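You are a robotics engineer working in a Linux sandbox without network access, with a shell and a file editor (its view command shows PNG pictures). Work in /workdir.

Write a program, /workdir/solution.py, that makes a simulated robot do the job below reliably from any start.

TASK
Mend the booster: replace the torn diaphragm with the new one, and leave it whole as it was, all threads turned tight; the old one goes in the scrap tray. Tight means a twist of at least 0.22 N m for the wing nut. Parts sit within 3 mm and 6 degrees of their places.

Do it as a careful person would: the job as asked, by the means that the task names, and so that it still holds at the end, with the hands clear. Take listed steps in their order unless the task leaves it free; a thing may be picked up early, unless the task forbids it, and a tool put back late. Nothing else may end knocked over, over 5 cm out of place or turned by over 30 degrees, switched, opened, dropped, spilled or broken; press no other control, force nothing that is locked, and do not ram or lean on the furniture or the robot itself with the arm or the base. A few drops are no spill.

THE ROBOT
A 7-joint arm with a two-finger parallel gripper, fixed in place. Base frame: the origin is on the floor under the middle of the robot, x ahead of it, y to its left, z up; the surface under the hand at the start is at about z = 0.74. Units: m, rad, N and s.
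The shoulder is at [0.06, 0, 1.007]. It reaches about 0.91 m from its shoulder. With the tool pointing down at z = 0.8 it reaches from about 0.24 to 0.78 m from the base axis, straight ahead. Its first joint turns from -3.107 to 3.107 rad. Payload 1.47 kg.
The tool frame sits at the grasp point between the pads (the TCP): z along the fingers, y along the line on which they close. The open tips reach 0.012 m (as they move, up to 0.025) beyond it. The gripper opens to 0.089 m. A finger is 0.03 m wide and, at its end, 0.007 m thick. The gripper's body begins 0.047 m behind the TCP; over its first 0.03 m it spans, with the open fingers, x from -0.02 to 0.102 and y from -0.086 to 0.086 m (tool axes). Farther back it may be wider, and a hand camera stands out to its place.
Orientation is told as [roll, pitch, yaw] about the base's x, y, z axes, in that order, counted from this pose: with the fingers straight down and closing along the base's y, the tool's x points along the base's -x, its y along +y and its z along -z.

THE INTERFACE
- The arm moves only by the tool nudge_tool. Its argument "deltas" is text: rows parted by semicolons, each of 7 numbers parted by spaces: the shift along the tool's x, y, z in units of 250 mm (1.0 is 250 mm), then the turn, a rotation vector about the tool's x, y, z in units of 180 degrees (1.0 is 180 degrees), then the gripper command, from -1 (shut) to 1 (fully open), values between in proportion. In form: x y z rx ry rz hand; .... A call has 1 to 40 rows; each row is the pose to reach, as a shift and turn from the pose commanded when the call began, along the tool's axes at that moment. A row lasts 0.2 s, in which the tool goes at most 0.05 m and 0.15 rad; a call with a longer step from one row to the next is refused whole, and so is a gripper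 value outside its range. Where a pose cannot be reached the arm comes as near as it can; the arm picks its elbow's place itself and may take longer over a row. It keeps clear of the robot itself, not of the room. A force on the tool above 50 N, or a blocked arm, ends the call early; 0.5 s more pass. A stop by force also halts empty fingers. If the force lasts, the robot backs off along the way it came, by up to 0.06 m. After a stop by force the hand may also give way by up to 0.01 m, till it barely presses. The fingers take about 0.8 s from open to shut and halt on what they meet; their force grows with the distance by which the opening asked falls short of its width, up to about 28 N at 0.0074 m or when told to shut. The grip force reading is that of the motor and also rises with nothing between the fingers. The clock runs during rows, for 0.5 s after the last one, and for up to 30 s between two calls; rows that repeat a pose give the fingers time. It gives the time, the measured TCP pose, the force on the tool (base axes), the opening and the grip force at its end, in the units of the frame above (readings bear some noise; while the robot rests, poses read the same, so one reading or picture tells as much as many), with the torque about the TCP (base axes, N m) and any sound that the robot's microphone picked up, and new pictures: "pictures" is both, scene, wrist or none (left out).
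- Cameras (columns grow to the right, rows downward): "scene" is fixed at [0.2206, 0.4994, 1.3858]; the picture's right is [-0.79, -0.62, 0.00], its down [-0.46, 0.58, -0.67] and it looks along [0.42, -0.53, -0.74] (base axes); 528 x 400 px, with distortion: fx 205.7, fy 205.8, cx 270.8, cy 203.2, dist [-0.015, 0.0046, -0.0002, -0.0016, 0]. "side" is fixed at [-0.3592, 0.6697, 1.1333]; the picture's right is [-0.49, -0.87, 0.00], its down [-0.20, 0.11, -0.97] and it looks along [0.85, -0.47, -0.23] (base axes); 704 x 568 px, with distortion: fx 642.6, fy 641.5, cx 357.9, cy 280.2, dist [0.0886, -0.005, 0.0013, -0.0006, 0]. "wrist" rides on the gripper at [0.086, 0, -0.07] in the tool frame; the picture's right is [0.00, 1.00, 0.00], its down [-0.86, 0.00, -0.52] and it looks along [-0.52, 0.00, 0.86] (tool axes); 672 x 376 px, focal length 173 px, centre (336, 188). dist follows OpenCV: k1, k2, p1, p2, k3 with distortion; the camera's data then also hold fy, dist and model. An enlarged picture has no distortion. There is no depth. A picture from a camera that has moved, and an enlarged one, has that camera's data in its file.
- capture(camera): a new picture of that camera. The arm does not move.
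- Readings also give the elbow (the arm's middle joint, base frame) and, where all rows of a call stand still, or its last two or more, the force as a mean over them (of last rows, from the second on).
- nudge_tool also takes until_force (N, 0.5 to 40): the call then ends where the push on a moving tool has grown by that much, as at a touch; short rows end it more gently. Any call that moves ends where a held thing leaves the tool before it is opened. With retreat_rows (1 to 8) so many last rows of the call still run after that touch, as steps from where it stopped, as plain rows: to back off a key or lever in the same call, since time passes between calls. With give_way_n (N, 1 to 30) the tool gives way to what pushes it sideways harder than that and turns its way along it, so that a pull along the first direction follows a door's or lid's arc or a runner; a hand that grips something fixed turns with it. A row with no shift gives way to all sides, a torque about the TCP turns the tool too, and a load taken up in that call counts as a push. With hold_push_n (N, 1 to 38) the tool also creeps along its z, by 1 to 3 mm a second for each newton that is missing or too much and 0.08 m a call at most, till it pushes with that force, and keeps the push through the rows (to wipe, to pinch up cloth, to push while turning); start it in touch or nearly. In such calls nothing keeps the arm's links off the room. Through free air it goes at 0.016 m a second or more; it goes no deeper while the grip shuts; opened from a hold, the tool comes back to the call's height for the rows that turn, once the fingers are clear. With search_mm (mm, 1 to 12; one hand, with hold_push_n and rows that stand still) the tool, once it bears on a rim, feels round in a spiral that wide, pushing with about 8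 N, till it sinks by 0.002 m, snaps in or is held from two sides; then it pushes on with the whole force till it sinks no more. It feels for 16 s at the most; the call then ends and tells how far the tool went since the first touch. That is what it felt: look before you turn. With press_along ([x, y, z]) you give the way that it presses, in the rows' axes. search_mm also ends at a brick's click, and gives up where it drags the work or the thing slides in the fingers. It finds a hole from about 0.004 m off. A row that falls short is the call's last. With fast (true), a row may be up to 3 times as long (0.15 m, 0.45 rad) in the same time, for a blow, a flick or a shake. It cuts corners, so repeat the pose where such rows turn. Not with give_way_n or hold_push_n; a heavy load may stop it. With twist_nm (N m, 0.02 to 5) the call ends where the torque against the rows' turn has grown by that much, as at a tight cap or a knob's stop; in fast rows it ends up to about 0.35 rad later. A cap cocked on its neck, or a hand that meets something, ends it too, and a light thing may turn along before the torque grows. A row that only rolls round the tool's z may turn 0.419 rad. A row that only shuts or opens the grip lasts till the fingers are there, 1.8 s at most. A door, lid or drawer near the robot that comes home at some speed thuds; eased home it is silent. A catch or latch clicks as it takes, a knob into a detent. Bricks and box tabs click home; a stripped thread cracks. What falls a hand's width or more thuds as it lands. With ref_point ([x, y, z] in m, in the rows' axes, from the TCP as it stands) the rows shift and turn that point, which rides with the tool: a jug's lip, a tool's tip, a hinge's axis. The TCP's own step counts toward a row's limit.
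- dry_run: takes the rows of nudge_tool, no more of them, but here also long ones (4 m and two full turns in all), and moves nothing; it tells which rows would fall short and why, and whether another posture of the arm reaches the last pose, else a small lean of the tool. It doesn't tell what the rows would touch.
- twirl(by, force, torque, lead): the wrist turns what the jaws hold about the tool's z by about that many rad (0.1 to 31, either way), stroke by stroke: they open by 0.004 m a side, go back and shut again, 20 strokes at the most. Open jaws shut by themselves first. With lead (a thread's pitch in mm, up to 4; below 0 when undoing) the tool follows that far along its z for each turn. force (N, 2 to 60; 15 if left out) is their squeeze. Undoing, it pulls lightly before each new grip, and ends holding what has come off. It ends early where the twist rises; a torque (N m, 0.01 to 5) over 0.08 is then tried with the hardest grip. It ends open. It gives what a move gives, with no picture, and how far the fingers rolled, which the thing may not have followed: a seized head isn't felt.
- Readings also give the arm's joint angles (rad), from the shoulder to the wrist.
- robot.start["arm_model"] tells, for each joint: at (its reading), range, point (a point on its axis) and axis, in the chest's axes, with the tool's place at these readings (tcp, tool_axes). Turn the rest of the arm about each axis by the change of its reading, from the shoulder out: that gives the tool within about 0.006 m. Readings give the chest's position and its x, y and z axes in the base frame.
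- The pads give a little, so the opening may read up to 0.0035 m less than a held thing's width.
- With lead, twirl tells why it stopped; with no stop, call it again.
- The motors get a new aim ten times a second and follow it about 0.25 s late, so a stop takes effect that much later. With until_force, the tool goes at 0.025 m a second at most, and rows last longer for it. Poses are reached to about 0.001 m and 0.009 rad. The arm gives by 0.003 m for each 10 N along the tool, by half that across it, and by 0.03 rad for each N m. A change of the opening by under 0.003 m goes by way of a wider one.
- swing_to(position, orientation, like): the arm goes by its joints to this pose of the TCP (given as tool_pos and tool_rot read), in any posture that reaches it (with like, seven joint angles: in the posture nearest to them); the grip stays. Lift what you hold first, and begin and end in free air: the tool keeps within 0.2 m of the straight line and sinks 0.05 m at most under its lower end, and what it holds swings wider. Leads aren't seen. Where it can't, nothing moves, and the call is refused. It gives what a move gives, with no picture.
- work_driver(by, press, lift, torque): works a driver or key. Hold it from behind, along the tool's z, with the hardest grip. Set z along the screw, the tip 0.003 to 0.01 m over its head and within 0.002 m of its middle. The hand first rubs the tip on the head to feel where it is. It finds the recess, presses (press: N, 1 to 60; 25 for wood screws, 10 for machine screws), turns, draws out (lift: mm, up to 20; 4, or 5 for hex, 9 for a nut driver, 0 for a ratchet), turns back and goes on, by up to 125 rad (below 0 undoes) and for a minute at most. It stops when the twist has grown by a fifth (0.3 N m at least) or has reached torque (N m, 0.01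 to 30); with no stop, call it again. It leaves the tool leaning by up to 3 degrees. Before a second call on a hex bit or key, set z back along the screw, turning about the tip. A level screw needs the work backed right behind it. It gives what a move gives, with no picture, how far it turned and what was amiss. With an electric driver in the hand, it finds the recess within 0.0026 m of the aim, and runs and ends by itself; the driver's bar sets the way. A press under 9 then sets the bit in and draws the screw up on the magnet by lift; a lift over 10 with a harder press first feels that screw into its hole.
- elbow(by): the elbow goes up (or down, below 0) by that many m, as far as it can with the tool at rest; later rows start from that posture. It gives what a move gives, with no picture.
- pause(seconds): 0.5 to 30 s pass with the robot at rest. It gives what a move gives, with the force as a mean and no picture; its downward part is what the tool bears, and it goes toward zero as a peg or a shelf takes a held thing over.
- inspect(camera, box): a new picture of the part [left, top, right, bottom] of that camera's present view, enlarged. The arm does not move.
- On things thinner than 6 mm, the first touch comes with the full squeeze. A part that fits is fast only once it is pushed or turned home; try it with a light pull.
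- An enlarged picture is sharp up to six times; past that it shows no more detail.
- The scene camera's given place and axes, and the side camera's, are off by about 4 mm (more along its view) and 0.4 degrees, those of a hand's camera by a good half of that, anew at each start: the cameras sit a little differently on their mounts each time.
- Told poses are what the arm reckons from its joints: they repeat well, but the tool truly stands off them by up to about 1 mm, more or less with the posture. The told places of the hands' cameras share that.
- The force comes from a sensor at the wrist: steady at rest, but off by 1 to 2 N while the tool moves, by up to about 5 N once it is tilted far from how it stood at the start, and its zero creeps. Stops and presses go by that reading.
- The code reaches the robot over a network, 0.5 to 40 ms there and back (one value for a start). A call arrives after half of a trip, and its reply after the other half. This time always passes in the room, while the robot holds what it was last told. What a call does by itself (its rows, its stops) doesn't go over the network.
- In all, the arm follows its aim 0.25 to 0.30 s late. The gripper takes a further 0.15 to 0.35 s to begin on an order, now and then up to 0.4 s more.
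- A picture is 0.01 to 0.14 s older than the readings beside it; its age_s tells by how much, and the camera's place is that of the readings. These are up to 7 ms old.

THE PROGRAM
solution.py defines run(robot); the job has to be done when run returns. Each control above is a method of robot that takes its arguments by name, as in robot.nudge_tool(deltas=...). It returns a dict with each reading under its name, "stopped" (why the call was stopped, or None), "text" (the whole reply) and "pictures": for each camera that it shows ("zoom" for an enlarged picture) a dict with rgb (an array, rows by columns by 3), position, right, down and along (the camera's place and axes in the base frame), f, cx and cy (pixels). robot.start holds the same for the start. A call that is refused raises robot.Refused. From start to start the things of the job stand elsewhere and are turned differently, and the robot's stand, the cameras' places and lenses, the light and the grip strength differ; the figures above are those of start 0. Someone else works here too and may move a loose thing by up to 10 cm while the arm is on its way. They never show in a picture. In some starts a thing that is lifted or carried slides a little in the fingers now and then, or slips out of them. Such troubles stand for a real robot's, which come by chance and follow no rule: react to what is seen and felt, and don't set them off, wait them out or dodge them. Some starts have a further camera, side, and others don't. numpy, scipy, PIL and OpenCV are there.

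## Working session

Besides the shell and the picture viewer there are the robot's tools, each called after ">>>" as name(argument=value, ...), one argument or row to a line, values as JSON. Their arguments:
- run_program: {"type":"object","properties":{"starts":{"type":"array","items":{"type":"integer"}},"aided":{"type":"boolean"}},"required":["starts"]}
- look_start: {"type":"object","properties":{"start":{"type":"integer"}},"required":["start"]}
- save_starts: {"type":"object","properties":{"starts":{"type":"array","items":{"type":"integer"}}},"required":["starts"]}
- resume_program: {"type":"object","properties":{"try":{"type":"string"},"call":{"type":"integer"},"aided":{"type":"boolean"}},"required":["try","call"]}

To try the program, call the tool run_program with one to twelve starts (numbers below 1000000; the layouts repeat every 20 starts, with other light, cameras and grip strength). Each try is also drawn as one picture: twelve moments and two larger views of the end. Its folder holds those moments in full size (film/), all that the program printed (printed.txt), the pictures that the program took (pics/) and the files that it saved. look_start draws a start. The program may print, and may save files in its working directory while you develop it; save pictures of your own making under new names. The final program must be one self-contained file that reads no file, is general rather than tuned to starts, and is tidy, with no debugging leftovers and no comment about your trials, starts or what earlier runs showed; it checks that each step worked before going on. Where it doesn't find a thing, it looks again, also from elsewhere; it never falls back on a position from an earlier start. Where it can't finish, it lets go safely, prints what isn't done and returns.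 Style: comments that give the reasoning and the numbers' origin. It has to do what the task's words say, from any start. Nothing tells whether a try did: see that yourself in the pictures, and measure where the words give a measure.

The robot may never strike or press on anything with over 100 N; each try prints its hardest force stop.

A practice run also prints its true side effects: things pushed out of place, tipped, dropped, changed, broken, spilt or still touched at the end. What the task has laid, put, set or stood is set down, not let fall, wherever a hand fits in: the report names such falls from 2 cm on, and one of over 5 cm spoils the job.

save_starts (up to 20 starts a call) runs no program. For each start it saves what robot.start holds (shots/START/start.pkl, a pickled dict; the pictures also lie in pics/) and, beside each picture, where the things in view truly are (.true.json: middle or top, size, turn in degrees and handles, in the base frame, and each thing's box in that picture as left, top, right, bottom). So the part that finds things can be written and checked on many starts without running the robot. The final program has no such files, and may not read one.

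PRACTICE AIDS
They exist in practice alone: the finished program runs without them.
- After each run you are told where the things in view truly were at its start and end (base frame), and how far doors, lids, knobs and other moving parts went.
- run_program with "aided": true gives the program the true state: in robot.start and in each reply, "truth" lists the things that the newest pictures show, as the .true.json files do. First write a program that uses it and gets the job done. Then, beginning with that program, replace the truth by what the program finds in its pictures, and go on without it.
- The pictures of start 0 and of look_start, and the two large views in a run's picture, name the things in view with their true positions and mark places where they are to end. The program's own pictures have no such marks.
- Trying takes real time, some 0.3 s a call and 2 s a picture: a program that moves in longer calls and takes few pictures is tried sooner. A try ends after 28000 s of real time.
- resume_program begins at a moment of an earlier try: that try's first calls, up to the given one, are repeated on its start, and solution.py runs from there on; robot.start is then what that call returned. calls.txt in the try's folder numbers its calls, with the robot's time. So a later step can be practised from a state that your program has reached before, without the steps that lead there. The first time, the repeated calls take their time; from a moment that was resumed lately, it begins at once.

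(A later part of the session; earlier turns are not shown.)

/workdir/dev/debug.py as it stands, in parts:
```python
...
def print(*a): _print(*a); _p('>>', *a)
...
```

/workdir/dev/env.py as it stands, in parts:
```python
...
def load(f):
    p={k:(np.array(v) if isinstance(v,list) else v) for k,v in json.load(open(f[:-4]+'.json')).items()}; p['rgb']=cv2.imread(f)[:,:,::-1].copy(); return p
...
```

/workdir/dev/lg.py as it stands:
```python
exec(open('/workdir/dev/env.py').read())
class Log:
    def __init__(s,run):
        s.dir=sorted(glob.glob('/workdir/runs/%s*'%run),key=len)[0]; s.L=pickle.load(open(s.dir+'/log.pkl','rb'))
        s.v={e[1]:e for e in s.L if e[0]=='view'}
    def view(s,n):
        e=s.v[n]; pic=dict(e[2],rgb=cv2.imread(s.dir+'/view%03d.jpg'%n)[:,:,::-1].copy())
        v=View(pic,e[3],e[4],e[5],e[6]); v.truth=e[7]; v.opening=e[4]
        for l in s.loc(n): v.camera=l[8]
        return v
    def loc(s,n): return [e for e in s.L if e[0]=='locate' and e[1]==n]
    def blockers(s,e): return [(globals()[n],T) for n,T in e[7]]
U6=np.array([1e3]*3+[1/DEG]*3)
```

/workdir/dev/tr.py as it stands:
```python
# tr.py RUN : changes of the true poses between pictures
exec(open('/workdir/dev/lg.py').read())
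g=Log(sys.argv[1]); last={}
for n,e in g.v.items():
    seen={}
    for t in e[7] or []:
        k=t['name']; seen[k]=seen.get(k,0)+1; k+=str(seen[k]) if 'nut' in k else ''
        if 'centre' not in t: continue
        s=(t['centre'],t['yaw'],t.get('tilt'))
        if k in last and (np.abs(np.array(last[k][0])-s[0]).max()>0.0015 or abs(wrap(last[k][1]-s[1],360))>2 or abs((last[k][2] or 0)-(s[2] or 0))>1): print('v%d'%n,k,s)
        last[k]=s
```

>>> resume_program(
  try="018_start25",
  call=197,
)

```text
start 25: the program ran to its end; ended at 424 s after 7 calls; force stops 0; side effects: none; picture: runs/019_start25/film.png
truly, at the start (base frame, m): diaphragm middle [0.323, 0.216, 0.749], turned -42.0 degrees; valve plate middle [0.435, 0.294, 0.837], turned -45.0 degrees; pump head middle [0.435, 0.294, 0.86], turned -45.0 degrees; clamp bar middle [0.435, 0.294, 0.881], turned -45.0 degrees; wing nut middle [0.409, 0.319, 0.897], turned -45.0 degrees; wing nut middle [0.46, 0.268, 0.897], turned -45.0 degrees; torn diaphragm middle [0.435, 0.294, 0.821], turned -45.0 degrees; scrap top [0.612, 0.131, 0.744], turned -45.0 degrees
truly, at the end (base frame, m): diaphragm middle [0.323, 0.216, 0.749], turned -42.0 degrees; valve plate middle [0.167, 0.365, 0.747], turned 135.0 degrees; pump head middle [0.463, 0.096, 0.756], turned -45.0 degrees; clamp bar middle [0.281, 0.365, 0.745], turned 135.0 degrees; wing nut middle [0.407, 0.18, 0.751], turned -46.0 degrees; wing nut middle [0.352, 0.378, 0.751], turned 134.0 degrees; torn diaphragm middle [0.435, 0.294, 0.821], turned -45.0 degrees; scrap top [0.612, 0.131, 0.744], turned -45.0 degrees; scrap tray middle [0.612, 0.131, 0.752], turned -45.0 degrees
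start None pos [0.2466, 0.3553, 0.8611] [0.002, 0.004, -1.853] j [-0.733, -1.831, 1.182, 2.316, 1.506, 2.026, -1.159] elbow [-0.122, 0.2288, 0.9508]
time: 417.6
tool_pos: [0.2466, 0.3553, 0.8611]
tool_rot: [0.002, 0.004, -1.853]
force: [0.5, -0.5, -0.1]
wrist_torque: [0.06, 0.06, -0.01]
opening: 0.0888
finger_force: 0.1
joint angles: [-0.733, -1.831, 1.182, 2.316, 1.506, 2.026, -1.159]
elbow: [-0.122, 0.2288, 0.9508]
out of reach, approached as far as the arm can: row 1 (row 1: the arm would meet the robot's body; short by 0.014 m and 0.14 rad)
joints allow a turn about the tool's z of: [2.793, 0.0]
chest position: [0.0002, -0.0, 1.0069]
chest axes: [[1.0, 0.0, 0.0], [0.0, 1.0, 0.0], [0.0, 0.0, 1.0]]
elbow None pos [0.2466, 0.3553, 0.8611] [0.002, 0.003, -1.852] j [-0.733, -1.831, 1.182, 2.316, 1.506, 2.026, -1.159] elbow [-0.122, 0.2288, 0.9508]
time: 418.4 []
elbow None pos [0.2466, 0.3553, 0.8611] [0.002, 0.003, -1.852] j [-0.733, -1.831, 1.182, 2.316, 1.506, 2.026, -1.159] elbow [-0.122, 0.2288, 0.9508]
time: 419.3 []
elbow None pos [0.2466, 0.3553, 0.8611] [0.002, 0.003, -1.852] j [-0.733, -1.831, 1.182, 2.316, 1.506, 2.026, -1.159] elbow [-0.122, 0.2288, 0.9508]
time: 420.1 []
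elbow None pos [0.2466, 0.3553, 0.8611] [0.002, 0.003, -1.852] j [-0.733, -1.831, 1.182, 2.316, 1.506, 2.026, -1.159] elbow [-0.122, 0.2288, 0.9508]
time: 420.9 []
up None pos [0.2463, 0.3553, 0.8611] [0.002, 0.003, -1.852] j [-0.731, -1.829, 1.182, 2.316, 1.506, 2.026, -1.159] elbow [-0.122, 0.2288, 0.9508]
elbow None pos [0.2463, 0.3552, 0.8611] [0.002, 0.004, -1.853] j [-0.731, -1.831, 1.182, 2.316, 1.506, 2.026, -1.159] elbow [-0.122, 0.2288, 0.9508]
elbow None pos [0.2463, 0.3552, 0.8611] [0.002, 0.004, -1.853] j [-0.731, -1.831, 1.182, 2.316, 1.506, 2.026, -1.159] elbow [-0.122, 0.2288, 0.9508]
```

```bash
cd /workdir
python3 - <<'EOF'
import pickle,numpy as np
np.set_printoptions(precision=3,suppress=True,linewidth=200)
for s in (0,5,13):
    d=pickle.load(open(f'shots/{s}/start.pkl','rb'))
    print(d['joint angles'],d['elbow'],d['tool_pos'])
m=d['arm_model']
for k,v in m.items(): print(k,np.array(v))
EOF
cat > solution.py <<'EOF'
import numpy as np
def show(tag, r):
    print(tag, r.get('stopped'), 'pos', r['tool_pos'], r['tool_rot'], 'j', r['joint angles'], 'elbow', r['elbow'], 't', r['time'])
def run(robot):
    s = robot.start
    show('start', s)
    p = list(s['tool_pos']); p[2] += 0.12
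    for like in ([0.6, -0.6, 0.3, 1.9, 0.2, 1.8, 0.0],):
        try:
            r = robot.swing_to(position=p, orientation=s['tool_rot'], like=like); show('swing', r); print(r['text'])
        except robot.Refused as e: print('refused', e)
    for by in (0.1, 0.1, -0.1):
        r = robot.elbow(by=by); show('elbow', r)
EOF
```

```text
[1.192, -0.702, -0.689, 1.93, -0.431, 1.768, -2.604] [0.033, -0.1591, 1.257] [0.3905, 0.0176, 1.1463]
[-1.618, -0.763, 0.942, 1.984, 0.597, 1.653, 2.361] [0.1108, 0.1779, 1.24] [0.4348, -0.0806, 1.085]
[1.223, -0.703, -0.639, 2.084, -0.396, 1.649, -2.466] [0.0359, -0.159, 1.2582] [0.3757, 0.0754, 1.1089]
at [ 1.223 -0.703 -0.638  2.084 -0.396  1.649 -2.466]
range [[-3.054  3.054]
 [-2.025  2.059]
 [-3.054  3.054]
 [-0.052  3.159]
 [-3.054  3.054]
 [-1.658  3.107]
 [-3.054  3.054]]
point [[ 0.06   0.     0.   ]
 [ 0.06   0.     0.   ]
 [-0.005 -0.178  0.224]
 [ 0.036 -0.159  0.251]
 [ 0.317  0.028  0.349]
 [ 0.317  0.028  0.349]
 [ 0.376  0.075  0.252]]
axis [[ 0.     0.     1.   ]
 [-0.94   0.341  0.   ]
 [-0.22  -0.608  0.763]
 [-0.6    0.701  0.385]
 [ 0.778  0.623  0.078]
 [-0.625  0.781  0.   ]
 [-0.001  0.    -1.   ]]
slides [False False False False False False False]
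tcp [0.376 0.076 0.102]
tool_axes [[-1.     0.     0.001]
 [ 0.     1.     0.   ]
 [-0.001  0.    -1.   ]]
```

>>> resume_program(
  try="018_start25",
  call=197,
)

```text
start 25: the program ran to its end; ended at 426 s after 4 calls; force stops 0; side effects: none; picture: runs/020_start25/film.png
truly, at the start (base frame, m): diaphragm middle [0.323, 0.216, 0.749], turned -42.0 degrees; valve plate middle [0.435, 0.294, 0.837], turned -45.0 degrees; pump head middle [0.435, 0.294, 0.86], turned -45.0 degrees; clamp bar middle [0.435, 0.294, 0.881], turned -45.0 degrees; wing nut middle [0.409, 0.319, 0.897], turned -45.0 degrees; wing nut middle [0.46, 0.268, 0.897], turned -45.0 degrees; torn diaphragm middle [0.435, 0.294, 0.821], turned -45.0 degrees; scrap top [0.612, 0.131, 0.744], turned -45.0 degrees
truly, at the end (base frame, m): diaphragm middle [0.323, 0.216, 0.749], turned -42.0 degrees; valve plate middle [0.167, 0.365, 0.747], turned 135.0 degrees; pump head middle [0.463, 0.096, 0.756], turned -45.0 degrees; clamp bar middle [0.281, 0.365, 0.745], turned 135.0 degrees; wing nut middle [0.407, 0.18, 0.751], turned -46.0 degrees; wing nut middle [0.352, 0.378, 0.751], turned 134.0 degrees; torn diaphragm middle [0.435, 0.294, 0.821], turned -45.0 degrees; scrap top [0.612, 0.131, 0.744], turned -45.0 degrees
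start None pos [0.2466, 0.3553, 0.8611] [0.002, 0.004, -1.853] j [-0.733, -1.831, 1.182, 2.316, 1.506, 2.026, -1.159] elbow [-0.122, 0.2288, 0.9508] t 417.6
swing None pos [0.2465, 0.3556, 0.981] [0.003, 0.006, -1.853] j [0.113, -0.391, 0.871, 2.243, 0.319, 1.171, -0.468] elbow [-0.024, 0.0309, 1.291] t 421.8
time: 421.8
tool_pos: [0.2465, 0.3556, 0.981]
tool_rot: [0.003, 0.006, -1.853]
force: [-0.4, 0.0, -0.1]
wrist_torque: [0.01, -0.06, -0.01]
opening: 0.0888
finger_force: 0.0
joint angles: [0.113, -0.391, 0.871, 2.243, 0.319, 1.171, -0.468]
elbow: [-0.024, 0.0309, 1.291]
chest position: [0.0002, -0.0, 1.0069]
chest axes: [[1.0, 0.0, 0.0], [0.0, 1.0, 0.0], [0.0, 0.0, 1.0]]
elbow None pos [0.2467, 0.3553, 0.9811] [0.003, 0.006, -1.855] j [0.274, -0.333, 0.737, 2.248, 0.241, 1.148, -0.401] elbow [-0.006, 0.018, 1.2971] t 422.7
elbow None pos [0.2468, 0.3553, 0.9811] [0.004, 0.007, -1.855] j [0.668, -0.262, 0.386, 2.253, 0.106, 1.126, -0.288] elbow [0.0249, -0.0021, 1.3031] t 423.9
elbow None pos [0.2464, 0.3555, 0.981] [0.0, 0.005, -1.85] j [2.597, -0.899, -1.143, 2.189, -0.801, 1.471, 0.466] elbow [0.269, -0.071, 1.2059] t 426.3
```

```bash
cd /workdir; grep -n "out of reach" -B1 runs/015_start21/log.txt | cut -c1-230 | head -40; cat runs/018_start30/log.txt | grep -n ">>" ; grep -h "!!" runs/01[458]*/log.txt runs/01[67]*/log.txt| sed 's/.*!! //; s/[0-9.]\+/N/g' | sort | uniq -c | sort -rn | cut -c1-250 | head -20
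```

```text
189- 481.6 c230         locate v43 NEW_DIAPHRAGM (-94.8 289.4 -0.5 y108.9 t42.4) q0.09 moved [ 15.03  -7.47  -0.52 -30.18 -29.85   4.55]
190: 506.2 c238         !! ['out of reach, approached as far as the arm can: row 3 (row 3: the arm is stretched; short by 0.01 m and 0.105 rad)']
--
192- 507.7 c240         locate v46 NEW_DIAPHRAGM (-56.0 274.6 -0.5 y103.1 t19.8) q0.21 moved [ 12.7  -17.11  -0.51  -7.8  -18.26  13.58]
193: 515.4 c241         !! ['out of reach, approached as far as the arm can: row 3 (row 3: the arm is stretched; short by 0.012 m and 0.0 rad)']
--
195- 528.5 c247         locate v48 NEW_DIAPHRAGM (-195.8 22.6 -9.8 y9.3 t38.3) q0.22 moved [ -1.57   7.6   -9.76  29.51 -24.92 -26.28]
196: 537.7 c248         !! ['out of reach, approached as far as the arm can: row 12 (row 12: the arm is stretched; short by 0.008 m and 0.0 rad)']
--
198- 539.1 c250         locate v49 NEW_DIAPHRAGM (-63.4 269.5 -4.2 y-6.5 t4.9) q0.26 moved [  0.7    9.27  -4.19  -2.06   4.5  -36.88]
199: 553.9 c254         !! ['out of reach, approached as far as the arm can: row 12 (row 12: the arm is stretched; short by 0.027 m and 0.0 rad)']
--
201- 555.4 c256         locate v51 NEW_DIAPHRAGM (53.9 272.7 8.8 y90.5 t22.7) q0.19 moved [-10.45  -8.45   8.84 -10.93 -19.97 -12.89]
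202: 562.8 c257         !! ['out of reach, approached as far as the arm can: row 2 (row 2: the arm is stretched; short by 0.01 m and 0.0 rad)']
--
220- 641.6 c280         locate v62 NEW_DIAPHRAGM (119.6 10.3 -11.0 y63.1 t15.3) q0.23 moved [  3.78   1.93 -11.01  15.21  -1.9   -1.95]
221: 667.6 c288         !! ['out of reach, approached as far as the arm can: row 3 (row 3: the arm is stretched; short by 0.007 m and 0.07 rad)']
--
223- 669.1 c290         locate v65 NEW_DIAPHRAGM (-61.1 278.2 1.5 y100.1 t29.0) q0.24 moved [ 17.08 -12.13   1.48   1.25 -28.99  10.2 ]
224: 677.0 c291         !! ['out of reach, approached as far as the arm can: row 3 (row 3: the arm is stretched; short by 0.011 m and 0.0 rad)']
225: 677.7 c292         !! ['out of reach, approached as far as the arm can: row 1 (row 1: the arm is stretched; short by 0.007 m and 0.0 rad)']
--
227- 679.2 c294         locate v66 NEW_DIAPHRAGM (-18.4 208.0 -1.2 y29.9 t21.5) q0.32 moved [ -1.67 -12.97  -1.19 -19.28   9.61 -15.14]
228: 687.0 c295         !! ['out of reach, approached as far as the arm can: row 2 (row 2: the arm is stretched; short by 0.01 m and 0.0 rad)']
229- 693.1 c298         locate v67 NEW_DIAPHRAGM (-97.6 271.9 0.0 y97.5 t0.0) q0.55 moved [ 2.73 -0.61  0.    0.    0.   -7.53]
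230: 699.7 c300         !! ['out of reach, approached as far as the arm can: row 2 (row 2: the arm is stretched; short by 0.012 m and 0.07 rad)']
--
232- 701.2 c302         locate v68 NEW_DIAPHRAGM (-102.0 275.2 12.1 y110.1 t38.9) q0.08 moved [  3.81   3.91  12.1  -27.5  -27.57  12.18]
233: 708.4 c303         !! ['out of reach, approached as far as the arm can: row 1 (row 1: the arm is stretched; short by 0.01 m and 0.0 rad)']
234: 715.7 c306         !! ['out of reach, approached as far as the arm can: row 12 (row 12: the arm is stretched; short by 0.024 m and 0.0 rad)']
--
236- 717.2 c308         locate v70 NEW_DIAPHRAGM (43.6 283.7 -0.1 y110.0 t0.2) q0.21 moved [ 0.07 -0.11 -0.09 -0.1  -0.2  -0.31]
237: 724.5 c309         !! ['out of reach, approached as far as the arm can: row 2 (row 2: the arm is stretched; short by 0.019 m and 0.0 rad)']
--
252- 791.7 c330         locate v80 NEW_DIAPHRAGM (123.9 8.0 -6.7 y61.6 t1.7) q0.23 moved [ 2.68 -2.95 -6.7   1.59  0.51 -4.1 ]
253: 817.6 c338         !! ['out of reach, approached as far as the arm can: row 3 (row 3: the arm is stretched; short by 0.011 m and 0.122 rad)']
--
255- 819.1 c340         locate v83 NEW_DIAPHRAGM (-56.4 275.8 3.9 y86.5 t26.5) q0.22 moved [ 14.92 -15.99   3.93 -12.62 -23.32  -3.01]
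256: 826.6 c341         !! ['out of reach, approached as far as the arm can: row 3 (row 3: the arm is stretched; short by 0.012 m and 0.0 rad)']
--
115: 336.4 c149 >> Could not take off the pump head: the part slipped out of the fingers
202: 494.0 c248 >> Could not put on the valve plate: the valve plate is no longer where it was
245: 564.5 c291 >> Could not put on the pump head: the part slipped out of the fingers
280: 623.2 c331 >> Could not put on the clamp bar: the part slipped out of the fingers
489:1149.0 c648 >> The booster is mended.
490:1149.0 c648 >> cpu 67
     50 ["out of reach, approached as far as the arm can: row N (row N: the arm would meet the robot's body; short by N m and N rad)"]
     21 ['out of reach, approached as far as the arm can: row N (row N: the arm is stretched; short by N m and N rad)']
      5 ['stopped in row N: the held thing left the tool; the commanded pose is now the measured one']
      2 ['the tool went since the first touch: [N, -N, -N]']
      1 ['heard: thud', 'stopped in row N: the held thing left the tool; the commanded pose is now the measured one']
```

```bash
cd /workdir; grep -v "turn_nut\|holds_to\|mean_twist" runs/018_start30/log.txt | sed -n '/== step 4/,/== step 11/p' | cut -c1-190
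```

```text
 319.1 c137 == step 4
 319.1 c137 take_off pump head
 319.1 c138   find pump head
 325.6 c141       locate v23 HEAD (-0.2 -0.3 104.0 y-0.0 t0.0) q0.79 moved [-0.18 -0.33  0.    0.    0.   -0.04]
 325.6 c141   pick_up pump head
 325.6 c141     best_grasp pump head ->  [  0.     0.    48.75   0.     0.   180.  ] w48 True
 330.6 c145     settle (-0.2 -0.3 168.6 y180.0 t0.0) ->  (-0.4 0.1 168.4 y179.7 t0.2) F[ 0.3 -0.2  0.3] Tz0.00 w48.3 j7 1.16
 330.6 c146       locate v24 HEAD (-0.3 -0.2 104.0 y-0.1 t0.0) q0.82 moved [-0.09  0.13  0.    0.    0.   -0.03]
 332.2 c147     glide 0.8925 -> True (0.4 0.0 151.9 y179.7 t0.2) F[-0.5 -0.3 -0.2] Tz-0.01 w48.3 j7 1.15
 334.0 c148     shut_on pump head ->  (0.5 0.1 152.0 y179.7 t0.2) F[-0.6 -0.3  0. ] Tz-0.01 w27.9 j7 1.15
 336.4 c149         !! ['stopped in row 10: the held thing left the tool; the commanded pose is now the measured one']
 336.4 c149 >> Could not take off the pump head: the part slipped out of the fingers
 336.4 c149 let_go 
 339.1 c151 take_off pump head
 339.1 c152   find pump head
 342.2 c155       locate v26 HEAD (-0.4 0.3 104.0 y-0.4 t0.0) q0.80 moved [-0.35  0.3   0.    0.    0.   -0.39]
 342.2 c155   pick_up pump head
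 342.2 c155     best_grasp pump head ->  [  0.     0.    48.75   0.     0.   180.  ] w48 True
 346.2 c158     settle (-0.4 0.3 168.6 y179.6 t0.0) ->  (-0.3 0.4 168.8 y179.7 t0.1) F[0.  0.  0.1] Tz0.00 w48.0 j7 1.16
 346.2 c159       locate v27 HEAD (-0.3 0.4 104.0 y-0.4 t0.0) q0.83 moved [ 0.02  0.06  0.    0.    0.   -0.04]
 347.8 c160     glide 0.8925 -> True (-0.3 0.6 152.9 y179.7 t0.1) F[-0.2  0.4 -0.1] Tz0.00 w48.0 j7 1.15
 349.5 c161     shut_on pump head ->  (-0.4 0.7 153.0 y179.7 t0.2) F[-0.2  0.2 -0.1] Tz0.00 w27.9 j7 1.15
 352.7 c162     glide 0.9556 -> True (-0.4 0.6 216.7 y179.7 t0.2) F[-0.6 -0.4 -1. ] Tz0.00 w27.9 j7 1.18
 352.7 c162   park pump head
 360.5 c165     set_down (-140.0 -140.0 0.0 y180.0 t0.0)
 360.5 c166           locate v28 HEAD (-139.4 -139.9 75.0 y-173.6 t0.7) q0.79 moved [-0.08  0.21 -2.42 -0.42  0.74  6.53]
 360.5 c166       check_hold  ->  [  -0.51   -0.03  -51.38   -1.15   -0.29 -173.57] truth [0.343, 0.399, 0.831] y141.0 t1
 366.1 c168       touch_down 0.7911 -> True (-140.1 -139.9 51.7 y-6.4 t0.7) F[-0.1 -0.6  0.7] Tz0.00 w27.6 j7 -1.45
 368.9 c170   find pump head
 371.8 c173       locate v29 HEAD (-140.1 -140.0 0.0 y-179.9 t0.0) q0.79 moved [0.13 0.05 0.   0.   0.   0.13]
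 371.8 c173 == step 5
 371.8 c173 take_off valve plate
 371.8 c174   find valve plate
 378.5 c177       locate v31 PLATE (-0.3 0.8 90.0 y-0.1 t0.0) q0.86 moved [-0.26  0.75  0.    0.    0.   -0.07]
 378.5 c177   pick_up valve plate
 378.5 c177     best_grasp valve plate ->  [  0.     0.    24.27   0.     0.   180.  ] w72 True
 382.5 c180     settle (-0.3 0.8 134.3 y179.9 t0.0) ->  (0.0 1.0 133.9 y-179.9 t0.1) F[-0.5  0.2 -0.1] Tz0.00 w71.7 j7 1.14
 382.5 c181       locate v32 PLATE (-0.9 0.7 90.0 y0.0 t0.0) q0.79 moved [-0.64 -0.08  0.    0.    0.    0.08]
 384.1 c182     glide 0.8540 -> True (-0.3 1.4 114.3 y-179.9 t0.1) F[-0.2  0.  -0.1] Tz0.00 w71.7 j7 1.13
 385.9 c183     shut_on valve plate ->  (-0.3 0.8 114.6 y-179.9 t0.2) F[-0.4 -0.4  0.3] Tz-0.01 w51.9 j7 1.13
 389.7 c184     glide 0.9312 -> True (-0.1 0.9 191.9 y180.0 t0.2) F[-0.6  0.  -1. ] Tz0.00 w51.9 j7 1.17
 389.7 c184   park valve plate
 394.3 c186     set_down (160.0 -100.0 0.0 y0.0 t0.0)
 394.3 c187           locate v33 PLATE (160.1 -100.0 91.5 y-0.0 t0.4) q0.82 moved [-0.13  0.04  0.95 -0.    0.38 -0.03]
 394.3 c187       check_hold  ->  [  0.45   0.04 -23.62   0.42   0.27 179.91] truth [0.584, 0.215, 0.837] y-45.0 t0
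 400.0 c189       touch_down 0.7633 -> True (160.7 -99.0 24.7 y-179.9 t0.3) F[-0.5 -0.1  0.5] Tz0.00 w51.9 j7 0.72
 402.9 c191   find valve plate
 405.7 c194       locate v34 PLATE (160.3 -99.2 0.0 y-0.1 t0.0) q0.85 moved [ 0.32  0.82  0.    0.    0.   -0.06]
 405.7 c194 == step 6
 405.7 c194 scrap torn diaphragm
 405.7 c194   find torn diaphragm
 409.1 c196       locate v35 OLD_DIAPHRAGM (-0.3 0.3 72.0 y-0.1 t0.0) q0.68 moved [-0.27  0.26  0.    0.    0.   -0.13]
 409.1 c196   pick_up torn diaphragm
 409.1 c196     best_grasp torn diaphragm ->  [  0.     0.    31.27   0.     0.   180.  ] w72 True
 413.6 c199     settle (-0.3 0.3 120.3 y179.9 t0.0) ->  (-0.0 0.8 120.2 y-179.9 t0.3) F[-0.1 -0.2  0.3] Tz-0.01 w71.7 j7 1.14
 413.6 c200       locate v36 OLD_DIAPHRAGM (-1.2 -0.1 72.0 y-0.2 t0.0) q0.60 moved [-0.94 -0.36  0.    0.    0.   -0.04]
 415.1 c201     glide 0.8430 -> True (0.0 0.6 102.8 y-179.9 t0.3) F[-0.3  0.1  0.3] Tz0.01 w71.7 j7 1.13
 416.9 c202     shut_on torn diaphragm ->  (-0.4 0.9 103.6 y-179.9 t0.3) F[-0.4 -0.3  0.1] Tz0.00 w51.9 j7 1.12
 421.4 c203     glide 0.9382 -> True (-0.1 1.0 198.7 y-179.9 t0.3) F[-0.5  0.  -0.6] Tz-0.01 w51.9 j7 1.18
 421.4 c203   find scrap tray
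 425.6 c206       locate v37 TRAY_OUTLINE (221.2 9.5 0.0 y-0.4 t0.0) q0.73 moved [12.02 -3.35  0.    0.    0.    0.37]
 429.0 c207   set_down (221.2 9.5 4.0 y44.4 t0.0)
 429.0 c208         locate v38 OLD_DIAPHRAGM (222.0 10.1 61.8 y44.3 t1.4) q0.78 moved [-0.69  0.15  1.3  -0.   -1.36 -0.04]
 429.0 c208     check_hold  ->  [  0.5    0.15 -30.23  -2.31  -0.45 179.72] truth [0.706, 0.25, 0.809] y-1.0 t0
 434.4 c210     touch_down 0.7740 -> True (221.1 10.8 35.8 y-135.5 t1.4) F[-0.2 -0.3  0.9] Tz0.01 w51.9 j7 0.13
 437.3 c212   find torn diaphragm
 440.5 c214       locate v39 OLD_DIAPHRAGM (221.1 10.9 4.0 y44.2 t0.0) q0.67 moved [ 0.87  1.04  0.    0.    0.   -0.24]
 440.5 c215     locate v40 TRAY_OUTLINE (231.7 9.6 0.0 y-0.1 t0.0) q0.56 moved [10.48  0.09  0.    0.    0.    0.21]
 440.5 c215 == step 7
 440.5 c215 put_on new diaphragm
 440.5 c215   find new diaphragm
 447.0 c218       locate v41 NEW_DIAPHRAGM (-160.0 62.0 0.0 y98.5 t0.0) q0.76 moved [-0.84 -0.39  0.    0.    0.   -0.22]
 447.0 c218   pick_up new diaphragm
 447.0 c218     best_grasp new diaphragm ->  [   0.      0.     31.27   -0.     -0.   -120.  ] w72 True
 452.8 c221     settle (-160.0 62.0 48.3 y-21.5 t0.0) ->  (-160.2 62.1 48.6 y-21.4 t0.1) F[-0.2  0.   0. ] Tz0.00 w72.0 j7 -1.16
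 452.8 c222       locate v42 NEW_DIAPHRAGM (-159.7 61.7 0.0 y98.5 t0.0) q0.66 moved [-0.32 -0.32  0.    0.    0.    0.05]
 454.3 c223     glide 0.7710 -> True (-160.0 62.5 30.8 y-21.4 t0.1) F[-0.2 -0.2  0.1] Tz0.00 w72.0 j7 -1.16
 456.4 c224     shut_on new diaphragm ->  (-160.0 62.5 31.1 y-21.4 t0.1) F[-0.3 -0.3  0.1] Tz0.00 w51.6 j7 -1.16
 457.4 c225     glide 0.7810 -> True (-159.7 61.9 40.9 y-21.4 t0.1) F[-0.3 -0.2 -0.7] Tz-0.01 w51.6 j7 -1.16
 457.4 c225   insert new diaphragm 78.5000 72.0000
 462.0 c228         locate v43 NEW_DIAPHRAGM (-0.3 0.5 183.9 y119.9 t1.3) q0.83 moved [-0.7   0.08  1.23 -0.   -1.38  0.05]
 462.0 c228     check_hold  ->  [  0.15   0.08 -29.83  -1.38  -0.96 120.01] truth [0.541, 0.4, 0.932] y75.0 t0
 463.9 c229     settle (0.6 -0.0 196.6 y-0.0 t1.4) ->  (0.9 0.4 196.1 y-0.1 t1.3) F[ 0.1 -0.4 -0.9] Tz-0.01 w51.6 j7 -1.78
 467.9 c230     glide 0.8561 -> True (0.9 0.6 115.8 y-0.1 t1.3) F[-0.1 -0.1 -0.4] Tz0.00 w51.6 j7 -1.81
 470.8 c233     settle (0.6 -0.0 116.3 y-0.0 t1.4) ->  (0.4 -0.8 116.4 y-0.0 t1.3) F[ 0.   0.1 -0.2] Tz0.00 w51.6 j7 -1.81
 470.8 c234         locate v44 NEW_DIAPHRAGM (-0.1 -0.8 86.6 y119.9 t0.2) q0.86 moved [-0.05  0.01  0.1   0.   -0.12 -0.11]
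 470.8 c234     check_hold  ->  [  0.13   0.08 -29.72  -1.5   -1.03 119.9 ] truth [0.54, 0.399, 0.834] y75.0 t1
 474.4 c235     touch_down 0.8479 -> False (0.6 0.0 103.9 y-0.0 t1.3) F[-0.3 -0.4  0.5] Tz-0.01 w51.6 j7 -1.81
 476.4 c236     touch_down 0.8414 -> True (0.7 0.4 103.6 y-0.0 t1.3) F[-0.4  0.3  0.3] Tz-0.01 w51.6 j7 -1.81
 485.5 c241     locate v45 NEW_DIAPHRAGM (-0.1 0.1 73.6 y120.2 t1.0) q0.91 moved [-0.21  0.31 -0.26  0.98 -0.61  0.32]
 485.5 c241 == step 8
 485.5 c241 put_on valve plate
 485.5 c241   find valve plate
 489.0 c243       locate v46 PLATE (159.9 -99.4 0.0 y-0.1 t0.0) q0.85 moved [-0.37 -0.18  0.    0.    0.   -0.02]
 489.0 c243   pick_up valve plate
 489.0 c243     best_grasp valve plate ->  [  0.     0.    24.27   0.     0.   180.  ] w72 True
 494.0 c247     settle (159.9 -99.4 44.3 y179.9 t0.0) ->  (159.6 -99.3 44.0 y179.7 t0.2) F[0.  0.2 0.2] Tz-0.01 w71.7 j7 0.77
 494.0 c248       locate v47 PLATE (160.1 -99.3 0.0 y-0.3 t0.0) q0.02 moved [ 0.14  0.1   0.    0.    0.   -0.22]
 494.0 c248 >> Could not put on the valve plate: the valve plate is no longer where it was
 494.0 c248 let_go 
 497.0 c250 put_on valve plate
 497.0 c250   find valve plate
 499.5 c253       locate v48 PLATE (159.8 -99.4 0.0 y-0.2 t0.0) q0.01 moved [-0.15 -0.    0.    0.    0.   -0.13]
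 499.5 c254         locate v49 PLATE (159.8 -99.4 0.0 y44.8 t0.0) q0.02 moved [-0.11  0.06  0.    0.    0.   -0.12]
 499.5 c254         locate v49 PLATE (184.5 -96.0 14.0 y-90.0 t180.0) q0.13 moved [ 19.78 -14.96   0.     0.     0.   -76.09]
 499.5 c254         locate v49 PLATE (154.9 -90.9 26.0 y-155.1 t90.0) q0.16 moved [   6.88   14.94    0.     -0.     -0.   -130.02]
 499.5 c254         locate v49 PLATE (155.7 -90.9 26.0 y165.0 t90.0) q0.21 moved [   7.43   14.33    0.     -0.     -0.   -130.  ]
 499.5 c254         locate v49 PLATE (155.1 -84.5 15.4 y147.5 t80.2) q0.69 moved [-10.21   6.47  -8.44  12.77   9.26  -6.09]
 510.2 c256         locate v50 PLATE (151.1 -80.7 23.6 y143.4 t91.8) q0.16 moved [  0.39  -1.44   7.31   1.87 -11.93   0.32]
 510.2 c256     recognise valve plate (159.9 -99.4 0.0 y45.0 t0.0)   ->  (154.7 -84.5 15.7 y146.5 t80.1) q0.40
 510.2 c257       locate v51 PLATE (132.8 -151.2 0.0 y1.0 t0.0) q0.76 moved [-0.73  2.33  0.    0.    0.    0.95]
 517.3 c259         locate v52 PLATE (133.2 -150.9 0.0 y0.8 t0.0) q0.86 moved [ 0.41  0.33  0.    0.    0.   -0.12]
 517.3 c259     recognise valve plate (132.8 -151.2 0.0 y1.0 t0.0)   ->  (133.2 -150.9 0.0 y0.8 t0.0) q0.86
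 517.3 c259   pick_up valve plate
 517.3 c259     best_grasp valve plate ->  [  0.     0.    24.27   0.     0.   180.  ] w72 True
 521.5 c262     settle (133.2 -150.9 44.3 y-179.2 t0.0) ->  (133.4 -150.7 43.9 y-179.1 t0.2) F[-0.4  0.4 -0.1] Tz0.00 w72.9 j7 0.74
 521.5 c263       locate v53 PLATE (132.3 -151.0 0.0 y0.9 t0.0) q0.73 moved [-0.91 -0.11  0.    0.    0.    0.07]
 523.1 c264     glide 0.7640 -> True (133.6 -150.2 24.0 y-179.1 t0.1) F[-0.2 -0.4  0. ] Tz0.00 w72.3 j7 0.72
 525.4 c265     shut_on valve plate ->  (133.6 -150.4 23.9 y-179.1 t0.2) F[-0.3 -0.2  0.2] Tz0.01 w51.9 j7 0.72
 526.4 c266     glide 0.7740 -> True (133.3 -150.1 33.5 y-179.1 t0.2) F[-0.2 -0.1 -0.4] Tz-0.01 w51.9 j7 0.73
 526.4 c266   insert valve plate 158.8000 90.0000
 530.7 c269         locate v54 PLATE (0.6 0.4 184.2 y0.3 t0.4) q0.84 moved [-0.62  0.04  1.04 -0.    0.34  0.01]
 530.7 c269     check_hold  ->  [   0.72    0.04  -22.83   -0.35    0.18 -179.95] truth [0.542, 0.399, 0.93] y-45.0 t0
 532.7 c270     settle (0.8 -0.0 189.6 y180.0 t0.3) ->  (1.4 0.4 189.1 y179.7 t0.2) F[ 0.1 -0.1 -0.3] Tz-0.01 w51.9 j7 1.19
 532.7 c271         locate v55 PLATE (0.6 0.3 166.2 y-0.2 t0.1) q0.85 moved [-0.02  0.01  0.01  0.    0.03 -0.01]
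 532.7 c271     check_hold  ->  [   0.69    0.06  -22.82   -0.4     0.18 -179.96] truth [0.542, 0.399, 0.912] y-45.0 t0
 536.4 c272     touch_down 0.9214 -> False (1.2 0.1 176.6 y179.7 t0.3) F[-0.4 -0.1 -0.5] Tz0.00 w51.9 j7 1.19
 536.4 c273         locate v56 PLATE (0.4 0.0 153.8 y-0.2 t0.2) q0.85 moved [-0.02 -0.    0.02 -0.    0.02  0.01]
 536.4 c273     check_hold  ->  [   0.67    0.06  -22.8    -0.43    0.18 -179.95] truth [0.542, 0.399, 0.9] y-45.0 t0
 542.0 c274     touch_down 0.8526 -> True (0.7 0.4 113.7 y179.8 t0.2) F[-1.   0.2  0.1] Tz0.02 w51.9 j7 1.15
 547.7 c279     locate v57 PLATE (0.5 0.5 90.5 y-0.0 t0.3) q0.88 moved [ 0.51  0.17 -0.35  0.15 -0.21  0.11]
 547.7 c279 == step 9
 547.7 c279 put_on pump head
 547.7 c279   find pump head
 554.3 c282       locate v58 HEAD (-139.9 -139.9 0.0 y-180.0 t0.0) q0.79 moved [-0.25 -0.18  0.    0.    0.   -0.11]
 554.3 c282   pick_up pump head
 554.3 c282     best_grasp pump head ->  [  0.     0.    48.75   0.     0.   180.  ] w48 True
 560.0 c287     settle (-139.9 -139.9 64.6 y0.0 t0.0) ->  (-139.9 -139.9 64.9 y-0.2 t0.4) F[-0.1  0.   0.1] Tz0.00 w48.9 j7 -1.53
 560.0 c288       locate v59 HEAD (-140.2 -140.0 0.0 y-179.9 t0.0) q0.78 moved [0.32 0.11 0.   0.   0.   0.05]
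 561.6 c289     glide 0.7885 -> True (-140.1 -140.1 48.1 y-0.2 t0.3) F[-0.3 -0.3 -0.4] Tz-0.01 w48.9 j7 -1.55
 563.6 c290     shut_on pump head ->  (-140.5 -140.1 48.4 y0.0 t0.4) F[-0.2 -0.1  0.3] Tz-0.01 w27.9 j7 -1.55
 564.5 c291 >> Could not put on the pump head: the part slipped out of the fingers
 564.5 c291 let_go 
 567.5 c293 put_on pump head
 567.5 c293   find pump head
 570.4 c296       locate v60 HEAD (-139.2 -140.2 0.0 y179.9 t0.0) q0.81 moved [-0.34  0.14  0.    0.    0.   -0.19]
 570.4 c296   pick_up pump head
 570.4 c296     best_grasp pump head ->  [  0.     0.    48.75   0.     0.   180.  ] w48 True
 575.4 c300     settle (-139.2 -140.2 64.6 y-0.1 t0.0) ->  (-139.1 -140.1 64.8 y0.1 t0.1) F[-0.1  0.1  0.3] Tz-0.01 w48.3 j7 -1.54
 575.4 c301       locate v61 HEAD (-138.9 -140.4 0.0 y179.9 t0.0) q0.78 moved [-0.23  0.23  0.    0.    0.   -0.  ]
 577.1 c302     glide 0.7885 -> True (-139.7 -139.8 48.7 y0.1 t0.1) F[-0.1 -0.1  0.3] Tz-0.01 w48.3 j7 -1.55
 578.9 c303     shut_on pump head ->  (-139.6 -140.1 48.7 y-0.2 t0.2) F[-0.3 -0.2  0.1] Tz0.00 w27.9 j7 -1.55
 579.8 c304     glide 0.7985 -> True (-139.5 -140.5 58.3 y-0.2 t0.2) F[ 0.2 -0.1 -0.9] Tz-0.01 w27.9 j7 -1.54
 579.8 c304   insert pump head 158.8000 104.0000
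 587.1 c308         locate v62 HEAD (1.0 -0.0 183.1 y0.1 t0.2) q0.81 moved [-0.25  0.1   0.17 -0.    0.06 -0.07]
 587.1 c308     check_hold  ->  [   0.55    0.09  -48.49    0.08    0.18 -179.95] truth [0.542, 0.399, 0.939] y-45.0 t0
 590.1 c310     settle (0.5 -0.0 215.3 y180.0 t0.1) ->  (0.5 0.2 215.4 y179.7 t0.4) F[-0.4  0.1 -0.5] Tz0.00 w27.9 j7 1.22
 590.1 c311         locate v63 HEAD (-0.1 0.5 166.9 y-0.3 t0.3) q0.81 moved [-0.    0.01  0.01  0.   -0.    0.02]
 590.1 c311     check_hold  ->  [   0.54    0.11  -48.49    0.09    0.18 -179.94] truth [0.541, 0.4, 0.923] y-45.0 t0
 593.8 c312     touch_down 0.9470 -> False (0.6 0.3 202.1 y179.7 t0.4) F[ 0.5 -0.2 -1. ] Tz0.00 w27.9 j7 1.21
 593.8 c313         locate v64 HEAD (-0.1 0.5 153.6 y-0.3 t0.3) q0.81 moved [ 0.01  0.   -0.01  0.   -0.02  0.01]
 593.8 c313     check_hold  ->  [   0.56    0.11  -48.5     0.12    0.18 -179.93] truth [0.542, 0.4, 0.909] y-45.0 t0
 599.4 c314     touch_down 0.8922 -> True (0.4 0.0 152.6 y179.7 t0.4) F[ 0.1 -0.2  1. ] Tz0.00 w27.9 j7 1.18
 605.0 c319     locate v65 HEAD (0.3 0.1 104.1 y-0.4 t0.2) q0.81 moved [ 0.4  -0.13  0.06 -0.26 -0.28 -0.09]
 605.0 c319 == step 10
 605.0 c319 put_on clamp bar
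 605.0 c319   find clamp bar
 611.7 c322       locate v66 BAR (-160.5 -19.7 0.0 y-180.0 t0.0) q0.67 moved [-0.26 -0.13  0.    0.    0.   -0.03]
 611.7 c322   pick_up clamp bar
 611.7 c322     best_grasp clamp bar ->  [  0.     0.    26.98   0.     0.   180.  ] w40 True
 617.6 c326     settle (-160.5 -19.7 43.0 y0.0 t0.0) ->  (-160.2 -19.5 42.7 y0.0 t0.2) F[-0.1 -0.5  0.2] Tz0.00 w39.9 j7 -1.49
 617.6 c327       locate v67 BAR (-160.2 -19.4 0.0 y-180.0 t0.0) q0.82 moved [-0.24 -0.34  0.    0.    0.   -0.  ]
 619.1 c328     glide 0.7667 -> True (-160.9 -19.5 27.2 y0.0 t0.2) F[-0.1 -0.2  0.3] Tz-0.01 w39.9 j7 -1.50
 620.8 c329     shut_on clamp bar ->  (-160.7 -19.5 26.0 y0.0 t0.1) F[-0.2 -0.3 -0.1] Tz-0.01 w20.1 j7 -1.50
 621.8 c330     glide 0.7767 -> True (-161.0 -19.8 37.2 y0.0 t0.2) F[-0.3  0.  -0.4] Tz-0.01 w20.1 j7 -1.50
 621.8 c330   insert clamp bar 158.8000 136.0000
 623.2 c331 >> Could not put on the clamp bar: the part slipped out of the fingers
 623.2 c331 let_go 
 625.9 c333 put_on clamp bar
 625.9 c333   find clamp bar
 628.9 c336       locate v68 BAR (-152.4 -25.1 0.0 y168.7 t0.0) q0.11 moved [ -7.51   5.53   0.     0.     0.   -11.25]
 628.9 c337         locate v69 BAR (-147.7 -32.6 0.0 y132.0 t0.0) q0.13 moved [ -0.65 -17.85   0.     0.     0.    87.02]
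 628.9 c337         locate v69 BAR (-162.6 -28.2 9.9 y130.0 t90.0) q0.23 moved [ -3.08  -4.6    0.     0.     0.   175.06]
 628.9 c337         locate v69 BAR (-152.0 -43.3 6.3 y138.0 t76.0) q0.61 moved [-0.64 17.05 -1.95 -7.96 14.03  0.96]
 638.3 c339         locate v70 BAR (-156.4 -47.1 -0.3 y129.9 t69.6) q0.51 moved [ 6.13  2.08 -4.3   8.36  6.32  0.78]
 638.3 c339     recognise clamp bar (-159.9 -19.5 0.0 y45.0 t0.0)   ->  (-152.1 -43.3 6.6 y139.4 t75.9) q0.36
 638.3 c340       locate v71 BAR (-159.6 -50.1 0.0 y130.1 t0.0) q0.72 moved [ 1.13  0.82  0.    0.    0.   -4.92]
 638.3 c340       locate v71 BAR (197.8 -202.9 0.0 y177.7 t0.0) q0.52 moved [ 3.01  2.47  0.    0.    0.   12.72]
 645.2 c342         locate v72 BAR (-159.1 -50.8 0.0 y130.0 t0.0) q0.76 moved [-0.82  0.1   0.    0.    0.   -0.04]
 645.2 c342     recognise clamp bar (-159.6 -50.1 0.0 y130.1 t0.0)   ->  (-159.1 -50.8 0.0 y130.0 t0.0) q0.76
 645.2 c342   pick_up clamp bar
 645.2 c342     best_grasp clamp bar ->  [  0.     0.    26.98   0.     0.   180.  ] w40 True
 652.0 c346     settle (-159.1 -50.8 43.0 y-50.0 t0.0) ->  (-159.7 -50.7 42.6 y-49.9 t0.0) F[ 0.1 -0.5  0.2] Tz0.00 w39.6 j7 -0.70
 652.0 c347       locate v73 BAR (-158.8 -51.8 0.0 y129.9 t0.0) q0.82 moved [-0.97  0.39  0.    0.    0.   -0.15]
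 653.5 c348     glide 0.7667 -> True (-158.9 -50.7 26.4 y-49.9 t0.0) F[-0.3 -0.4  0.6] Tz-0.01 w39.6 j7 -0.70
 655.3 c349     shut_on clamp bar ->  (-159.1 -50.9 26.2 y-50.3 t0.0) F[-0.1 -0.2  0.3] Tz-0.01 w20.1 j7 -0.70
 656.2 c350     glide 0.7767 -> True (-159.1 -50.7 36.3 y-50.3 t0.0) F[-0.1  0.  -0.5] Tz-0.02 w20.1 j7 -0.69
 656.2 c350   insert clamp bar 158.8000 136.0000
 663.8 c354         locate v74 BAR (1.5 0.9 183.6 y-0.2 t0.4) q0.89 moved [-0.57 -0.05  0.59 -0.    0.27 -0.2 ]
 663.8 c354     check_hold  ->  [   0.26   -0.05  -25.58   -0.42    0.   -180.  ] truth [0.543, 0.399, 0.928] y-45.0 t0
 666.3 c356     settle (0.4 -0.0 192.4 y180.0 t0.3) ->  (0.4 0.0 192.2 y179.9 t0.3) F[-0.2 -0.3 -0.4] Tz0.00 w20.1 j7 1.21
 666.3 c357         locate v75 BAR (0.1 0.1 166.8 y-0.1 t0.2) q0.89 moved [-0.05 -0.01  0.16 -0.    0.03 -0.01]
 666.3 c357     check_hold  ->  [  0.2   -0.06 -25.42   0.47  -0.   180.  ] truth [0.541, 0.399, 0.911] y-45.0 t0
 669.3 c358     touch_down 0.9239 -> False (0.3 0.1 178.6 y179.9 t0.3) F[ 0.2 -0.5 -0.3] Tz-0.01 w20.1 j7 1.21
 669.3 c359         locate v76 BAR (0.1 0.3 153.2 y-0.1 t0.2) q0.90 moved [-0.06  0.01  0.03 -0.    0.11 -0.01]
 669.3 c359     check_hold  ->  [  0.13  -0.05 -25.39   0.63  -0.   179.98] truth [0.541, 0.399, 0.897] y-45.0 t0
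 672.6 c360     touch_down 0.9011 -> True (0.5 0.6 162.1 y179.9 t0.3) F[-0.4  0.4  0.7] Tz0.00 w20.1 j7 1.20
 678.1 c365     locate v77 BAR (0.3 0.3 136.5 y0.1 t0.6) q0.88 moved [ 0.13 -0.4  -0.19 -0.46 -0.41  0.24]
 678.1 c365 == step 11
```

```bash
cd /workdir; cat > solution.py <<'EOF'
import numpy as np
def run(robot):
    s = robot.start
    print(s['text'])
    print([t for t in s.get('truth', []) if 'nut' in t['name']])
    r = robot.inspect(camera='wrist', box=[236, 150, 436, 262]); print([t for t in r.get('truth', []) if 'nut' in t['name']])
    r = robot.pause(seconds=1); print(r['text'])
EOF
python3 dev/tr.py 018_start27 | head -20
```

```text
v11 wing nut1 ([0.253, 0.334, 0.94], 155.0, 21)
v12 wing nut1 ([0.281, 0.447, 0.946], 136.0, 3)
v13 wing nut1 ([0.307, 0.251, 0.945], -45.0, 8)
v14 wing nut1 ([0.279, 0.449, 0.949], 135.0, 3)
v15 wing nut1 ([0.251, 0.307, 0.947], 136.0, 2)
v16 wing nut1 ([0.349, 0.237, 0.94], -44.0, 2)
v17 wing nut1 ([0.28, 0.45, 0.95], 135.0, 2)
v18 wing nut1 ([0.251, 0.308, 0.947], 135.0, 2)
v19 wing nut1 ([0.349, 0.237, 0.94], -45.0, 2)
v20 wing nut1 ([0.28, 0.449, 0.951], 136.0, 3)
v21 wing nut1 ([0.25, 0.309, 0.949], 135.0, 2)
v22 wing nut1 ([0.35, 0.236, 0.944], -45.0, 2)
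v23 wing nut1 ([0.279, 0.449, 0.953], 135.0, 2)
v24 wing nut1 ([0.251, 0.308, 0.951], 136.0, 2)
v25 wing nut1 ([0.349, 0.237, 0.945], -45.0, 2)
v26 wing nut1 ([0.279, 0.45, 0.955], 136.0, 3)
v27 wing nut1 ([0.251, 0.308, 0.952], 136.0, 3)
v28 wing nut1 ([0.35, 0.236, 0.945], -45.0, 2)
```

>>> resume_program(
  try="018_start27",
  call=63,
  aided=true,
)

```text
start 27: the program ran to its end; ended at 162 s after 2 calls; force stops 0; side effects: dp nut0 is still touched; picture: runs/021_start27/film.png
truly, at the start (base frame, m): diaphragm middle [0.439, 0.258, 0.749], turned -125.0 degrees; valve plate middle [0.364, 0.364, 0.837], turned -45.0 degrees; pump head middle [0.364, 0.364, 0.86], turned -45.0 degrees; clamp bar middle [0.364, 0.364, 0.881], turned -45.0 degrees; wing nut middle [0.339, 0.39, 0.897], turned -45.0 degrees; wing nut middle [0.39, 0.339, 0.897], turned -45.0 degrees; torn diaphragm middle [0.364, 0.364, 0.821], turned -45.0 degrees; scrap top [0.541, 0.202, 0.744], turned -45.0 degrees; scrap tray middle [0.541, 0.202, 0.752], turned -45.0 degrees; red plug middle [0.613, -0.054, 0.746], turned 45.0 degrees
truly, at the end (base frame, m): diaphragm middle [0.439, 0.258, 0.749], turned -125.0 degrees; valve plate middle [0.364, 0.364, 0.837], turned -45.0 degrees; pump head middle [0.364, 0.364, 0.86], turned -45.0 degrees; clamp bar middle [0.364, 0.364, 0.881], turned -45.0 degrees; wing nut middle [0.339, 0.39, 0.908], turned -54.0 degrees; wing nut middle [0.39, 0.339, 0.897], turned -45.0 degrees; torn diaphragm middle [0.364, 0.364, 0.821], turned -45.0 degrees; scrap top [0.541, 0.202, 0.744], turned -45.0 degrees; leaflet middle [0.597, 0.409, 0.873], turned -43.0 degrees; scrap tray middle [0.541, 0.202, 0.752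], turned -45.0 degrees
time: 160.5
tool_pos: [0.3399, 0.3902, 0.9244]
tool_rot: [0.0, 0.002, -0.625]
force: [-3.1, -3.7, 9.8]
wrist_torque: [-0.07, 0.07, -0.01]
opening: 0.0143
finger_force: 27.3
joint angles: [-0.949, -0.29, 1.817, 2.063, 0.33, 1.031, -1.815]
elbow: [0.0461, 0.108, 1.2841]
joints allow a turn about the tool's z of: [3.142, -1.396]
chest position: [-0.0001, -0.0001, 1.0069]
chest axes: [[1.0, 0.0, 0.0002], [0.0, 1.0, 0.0002], [-0.0002, -0.0002, 1.0]]
stopped in row 2: the force on the tool changed by as much as was asked; the commanded pose now lies on the row's line, as far along as the tool got
[{'name': 'wing nut', 'centre': [0.34, 0.391, 0.908], 'size': [0.036, 0.015, 0.022], 'yaw': -54.0, 'tilt': 0, 'foot_top_z': [0.897, 0.919]}, {'name': 'wing nut', 'centre': [0.39, 0.339, 0.897], 'size': [0.036, 0.015, 0.022], 'yaw': -45.0, 'tilt': 0, 'foot_top_z': [0.886, 0.908]}]
[{'name': 'wing nut', 'centre': [0.34, 0.391, 0.908], 'size': [0.036, 0.015, 0.022], 'yaw': -54.0, 'tilt': 0, 'foot_top_z': [0.897, 0.919]}, {'name': 'wing nut', 'centre': [0.39, 0.339, 0.897], 'size': [0.036, 0.015, 0.022], 'yaw': -45.0, 'tilt': 0, 'foot_top_z': [0.886, 0.908]}]
time: 162.1
tool_pos: [0.3396, 0.39, 0.924]
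tool_rot: [-0.002, 0.002, -0.625]
force: [-3.6, -4.0, 9.4]
mean force: [-3.43, -3.81, 9.52]
wrist_torque: [-0.1, 0.06, -0.01]
opening: 0.0143
finger_force: 28.0
joint angles: [-0.949, -0.29, 1.817, 2.063, 0.33, 1.031, -1.815]
elbow: [0.0461, 0.108, 1.2841]
chest position: [-0.0001, -0.0001, 1.0069]
chest axes: [[1.0, 0.0, 0.0002], [0.0, 1.0, 0.0002], [-0.0002, -0.0002, 1.0]]
```

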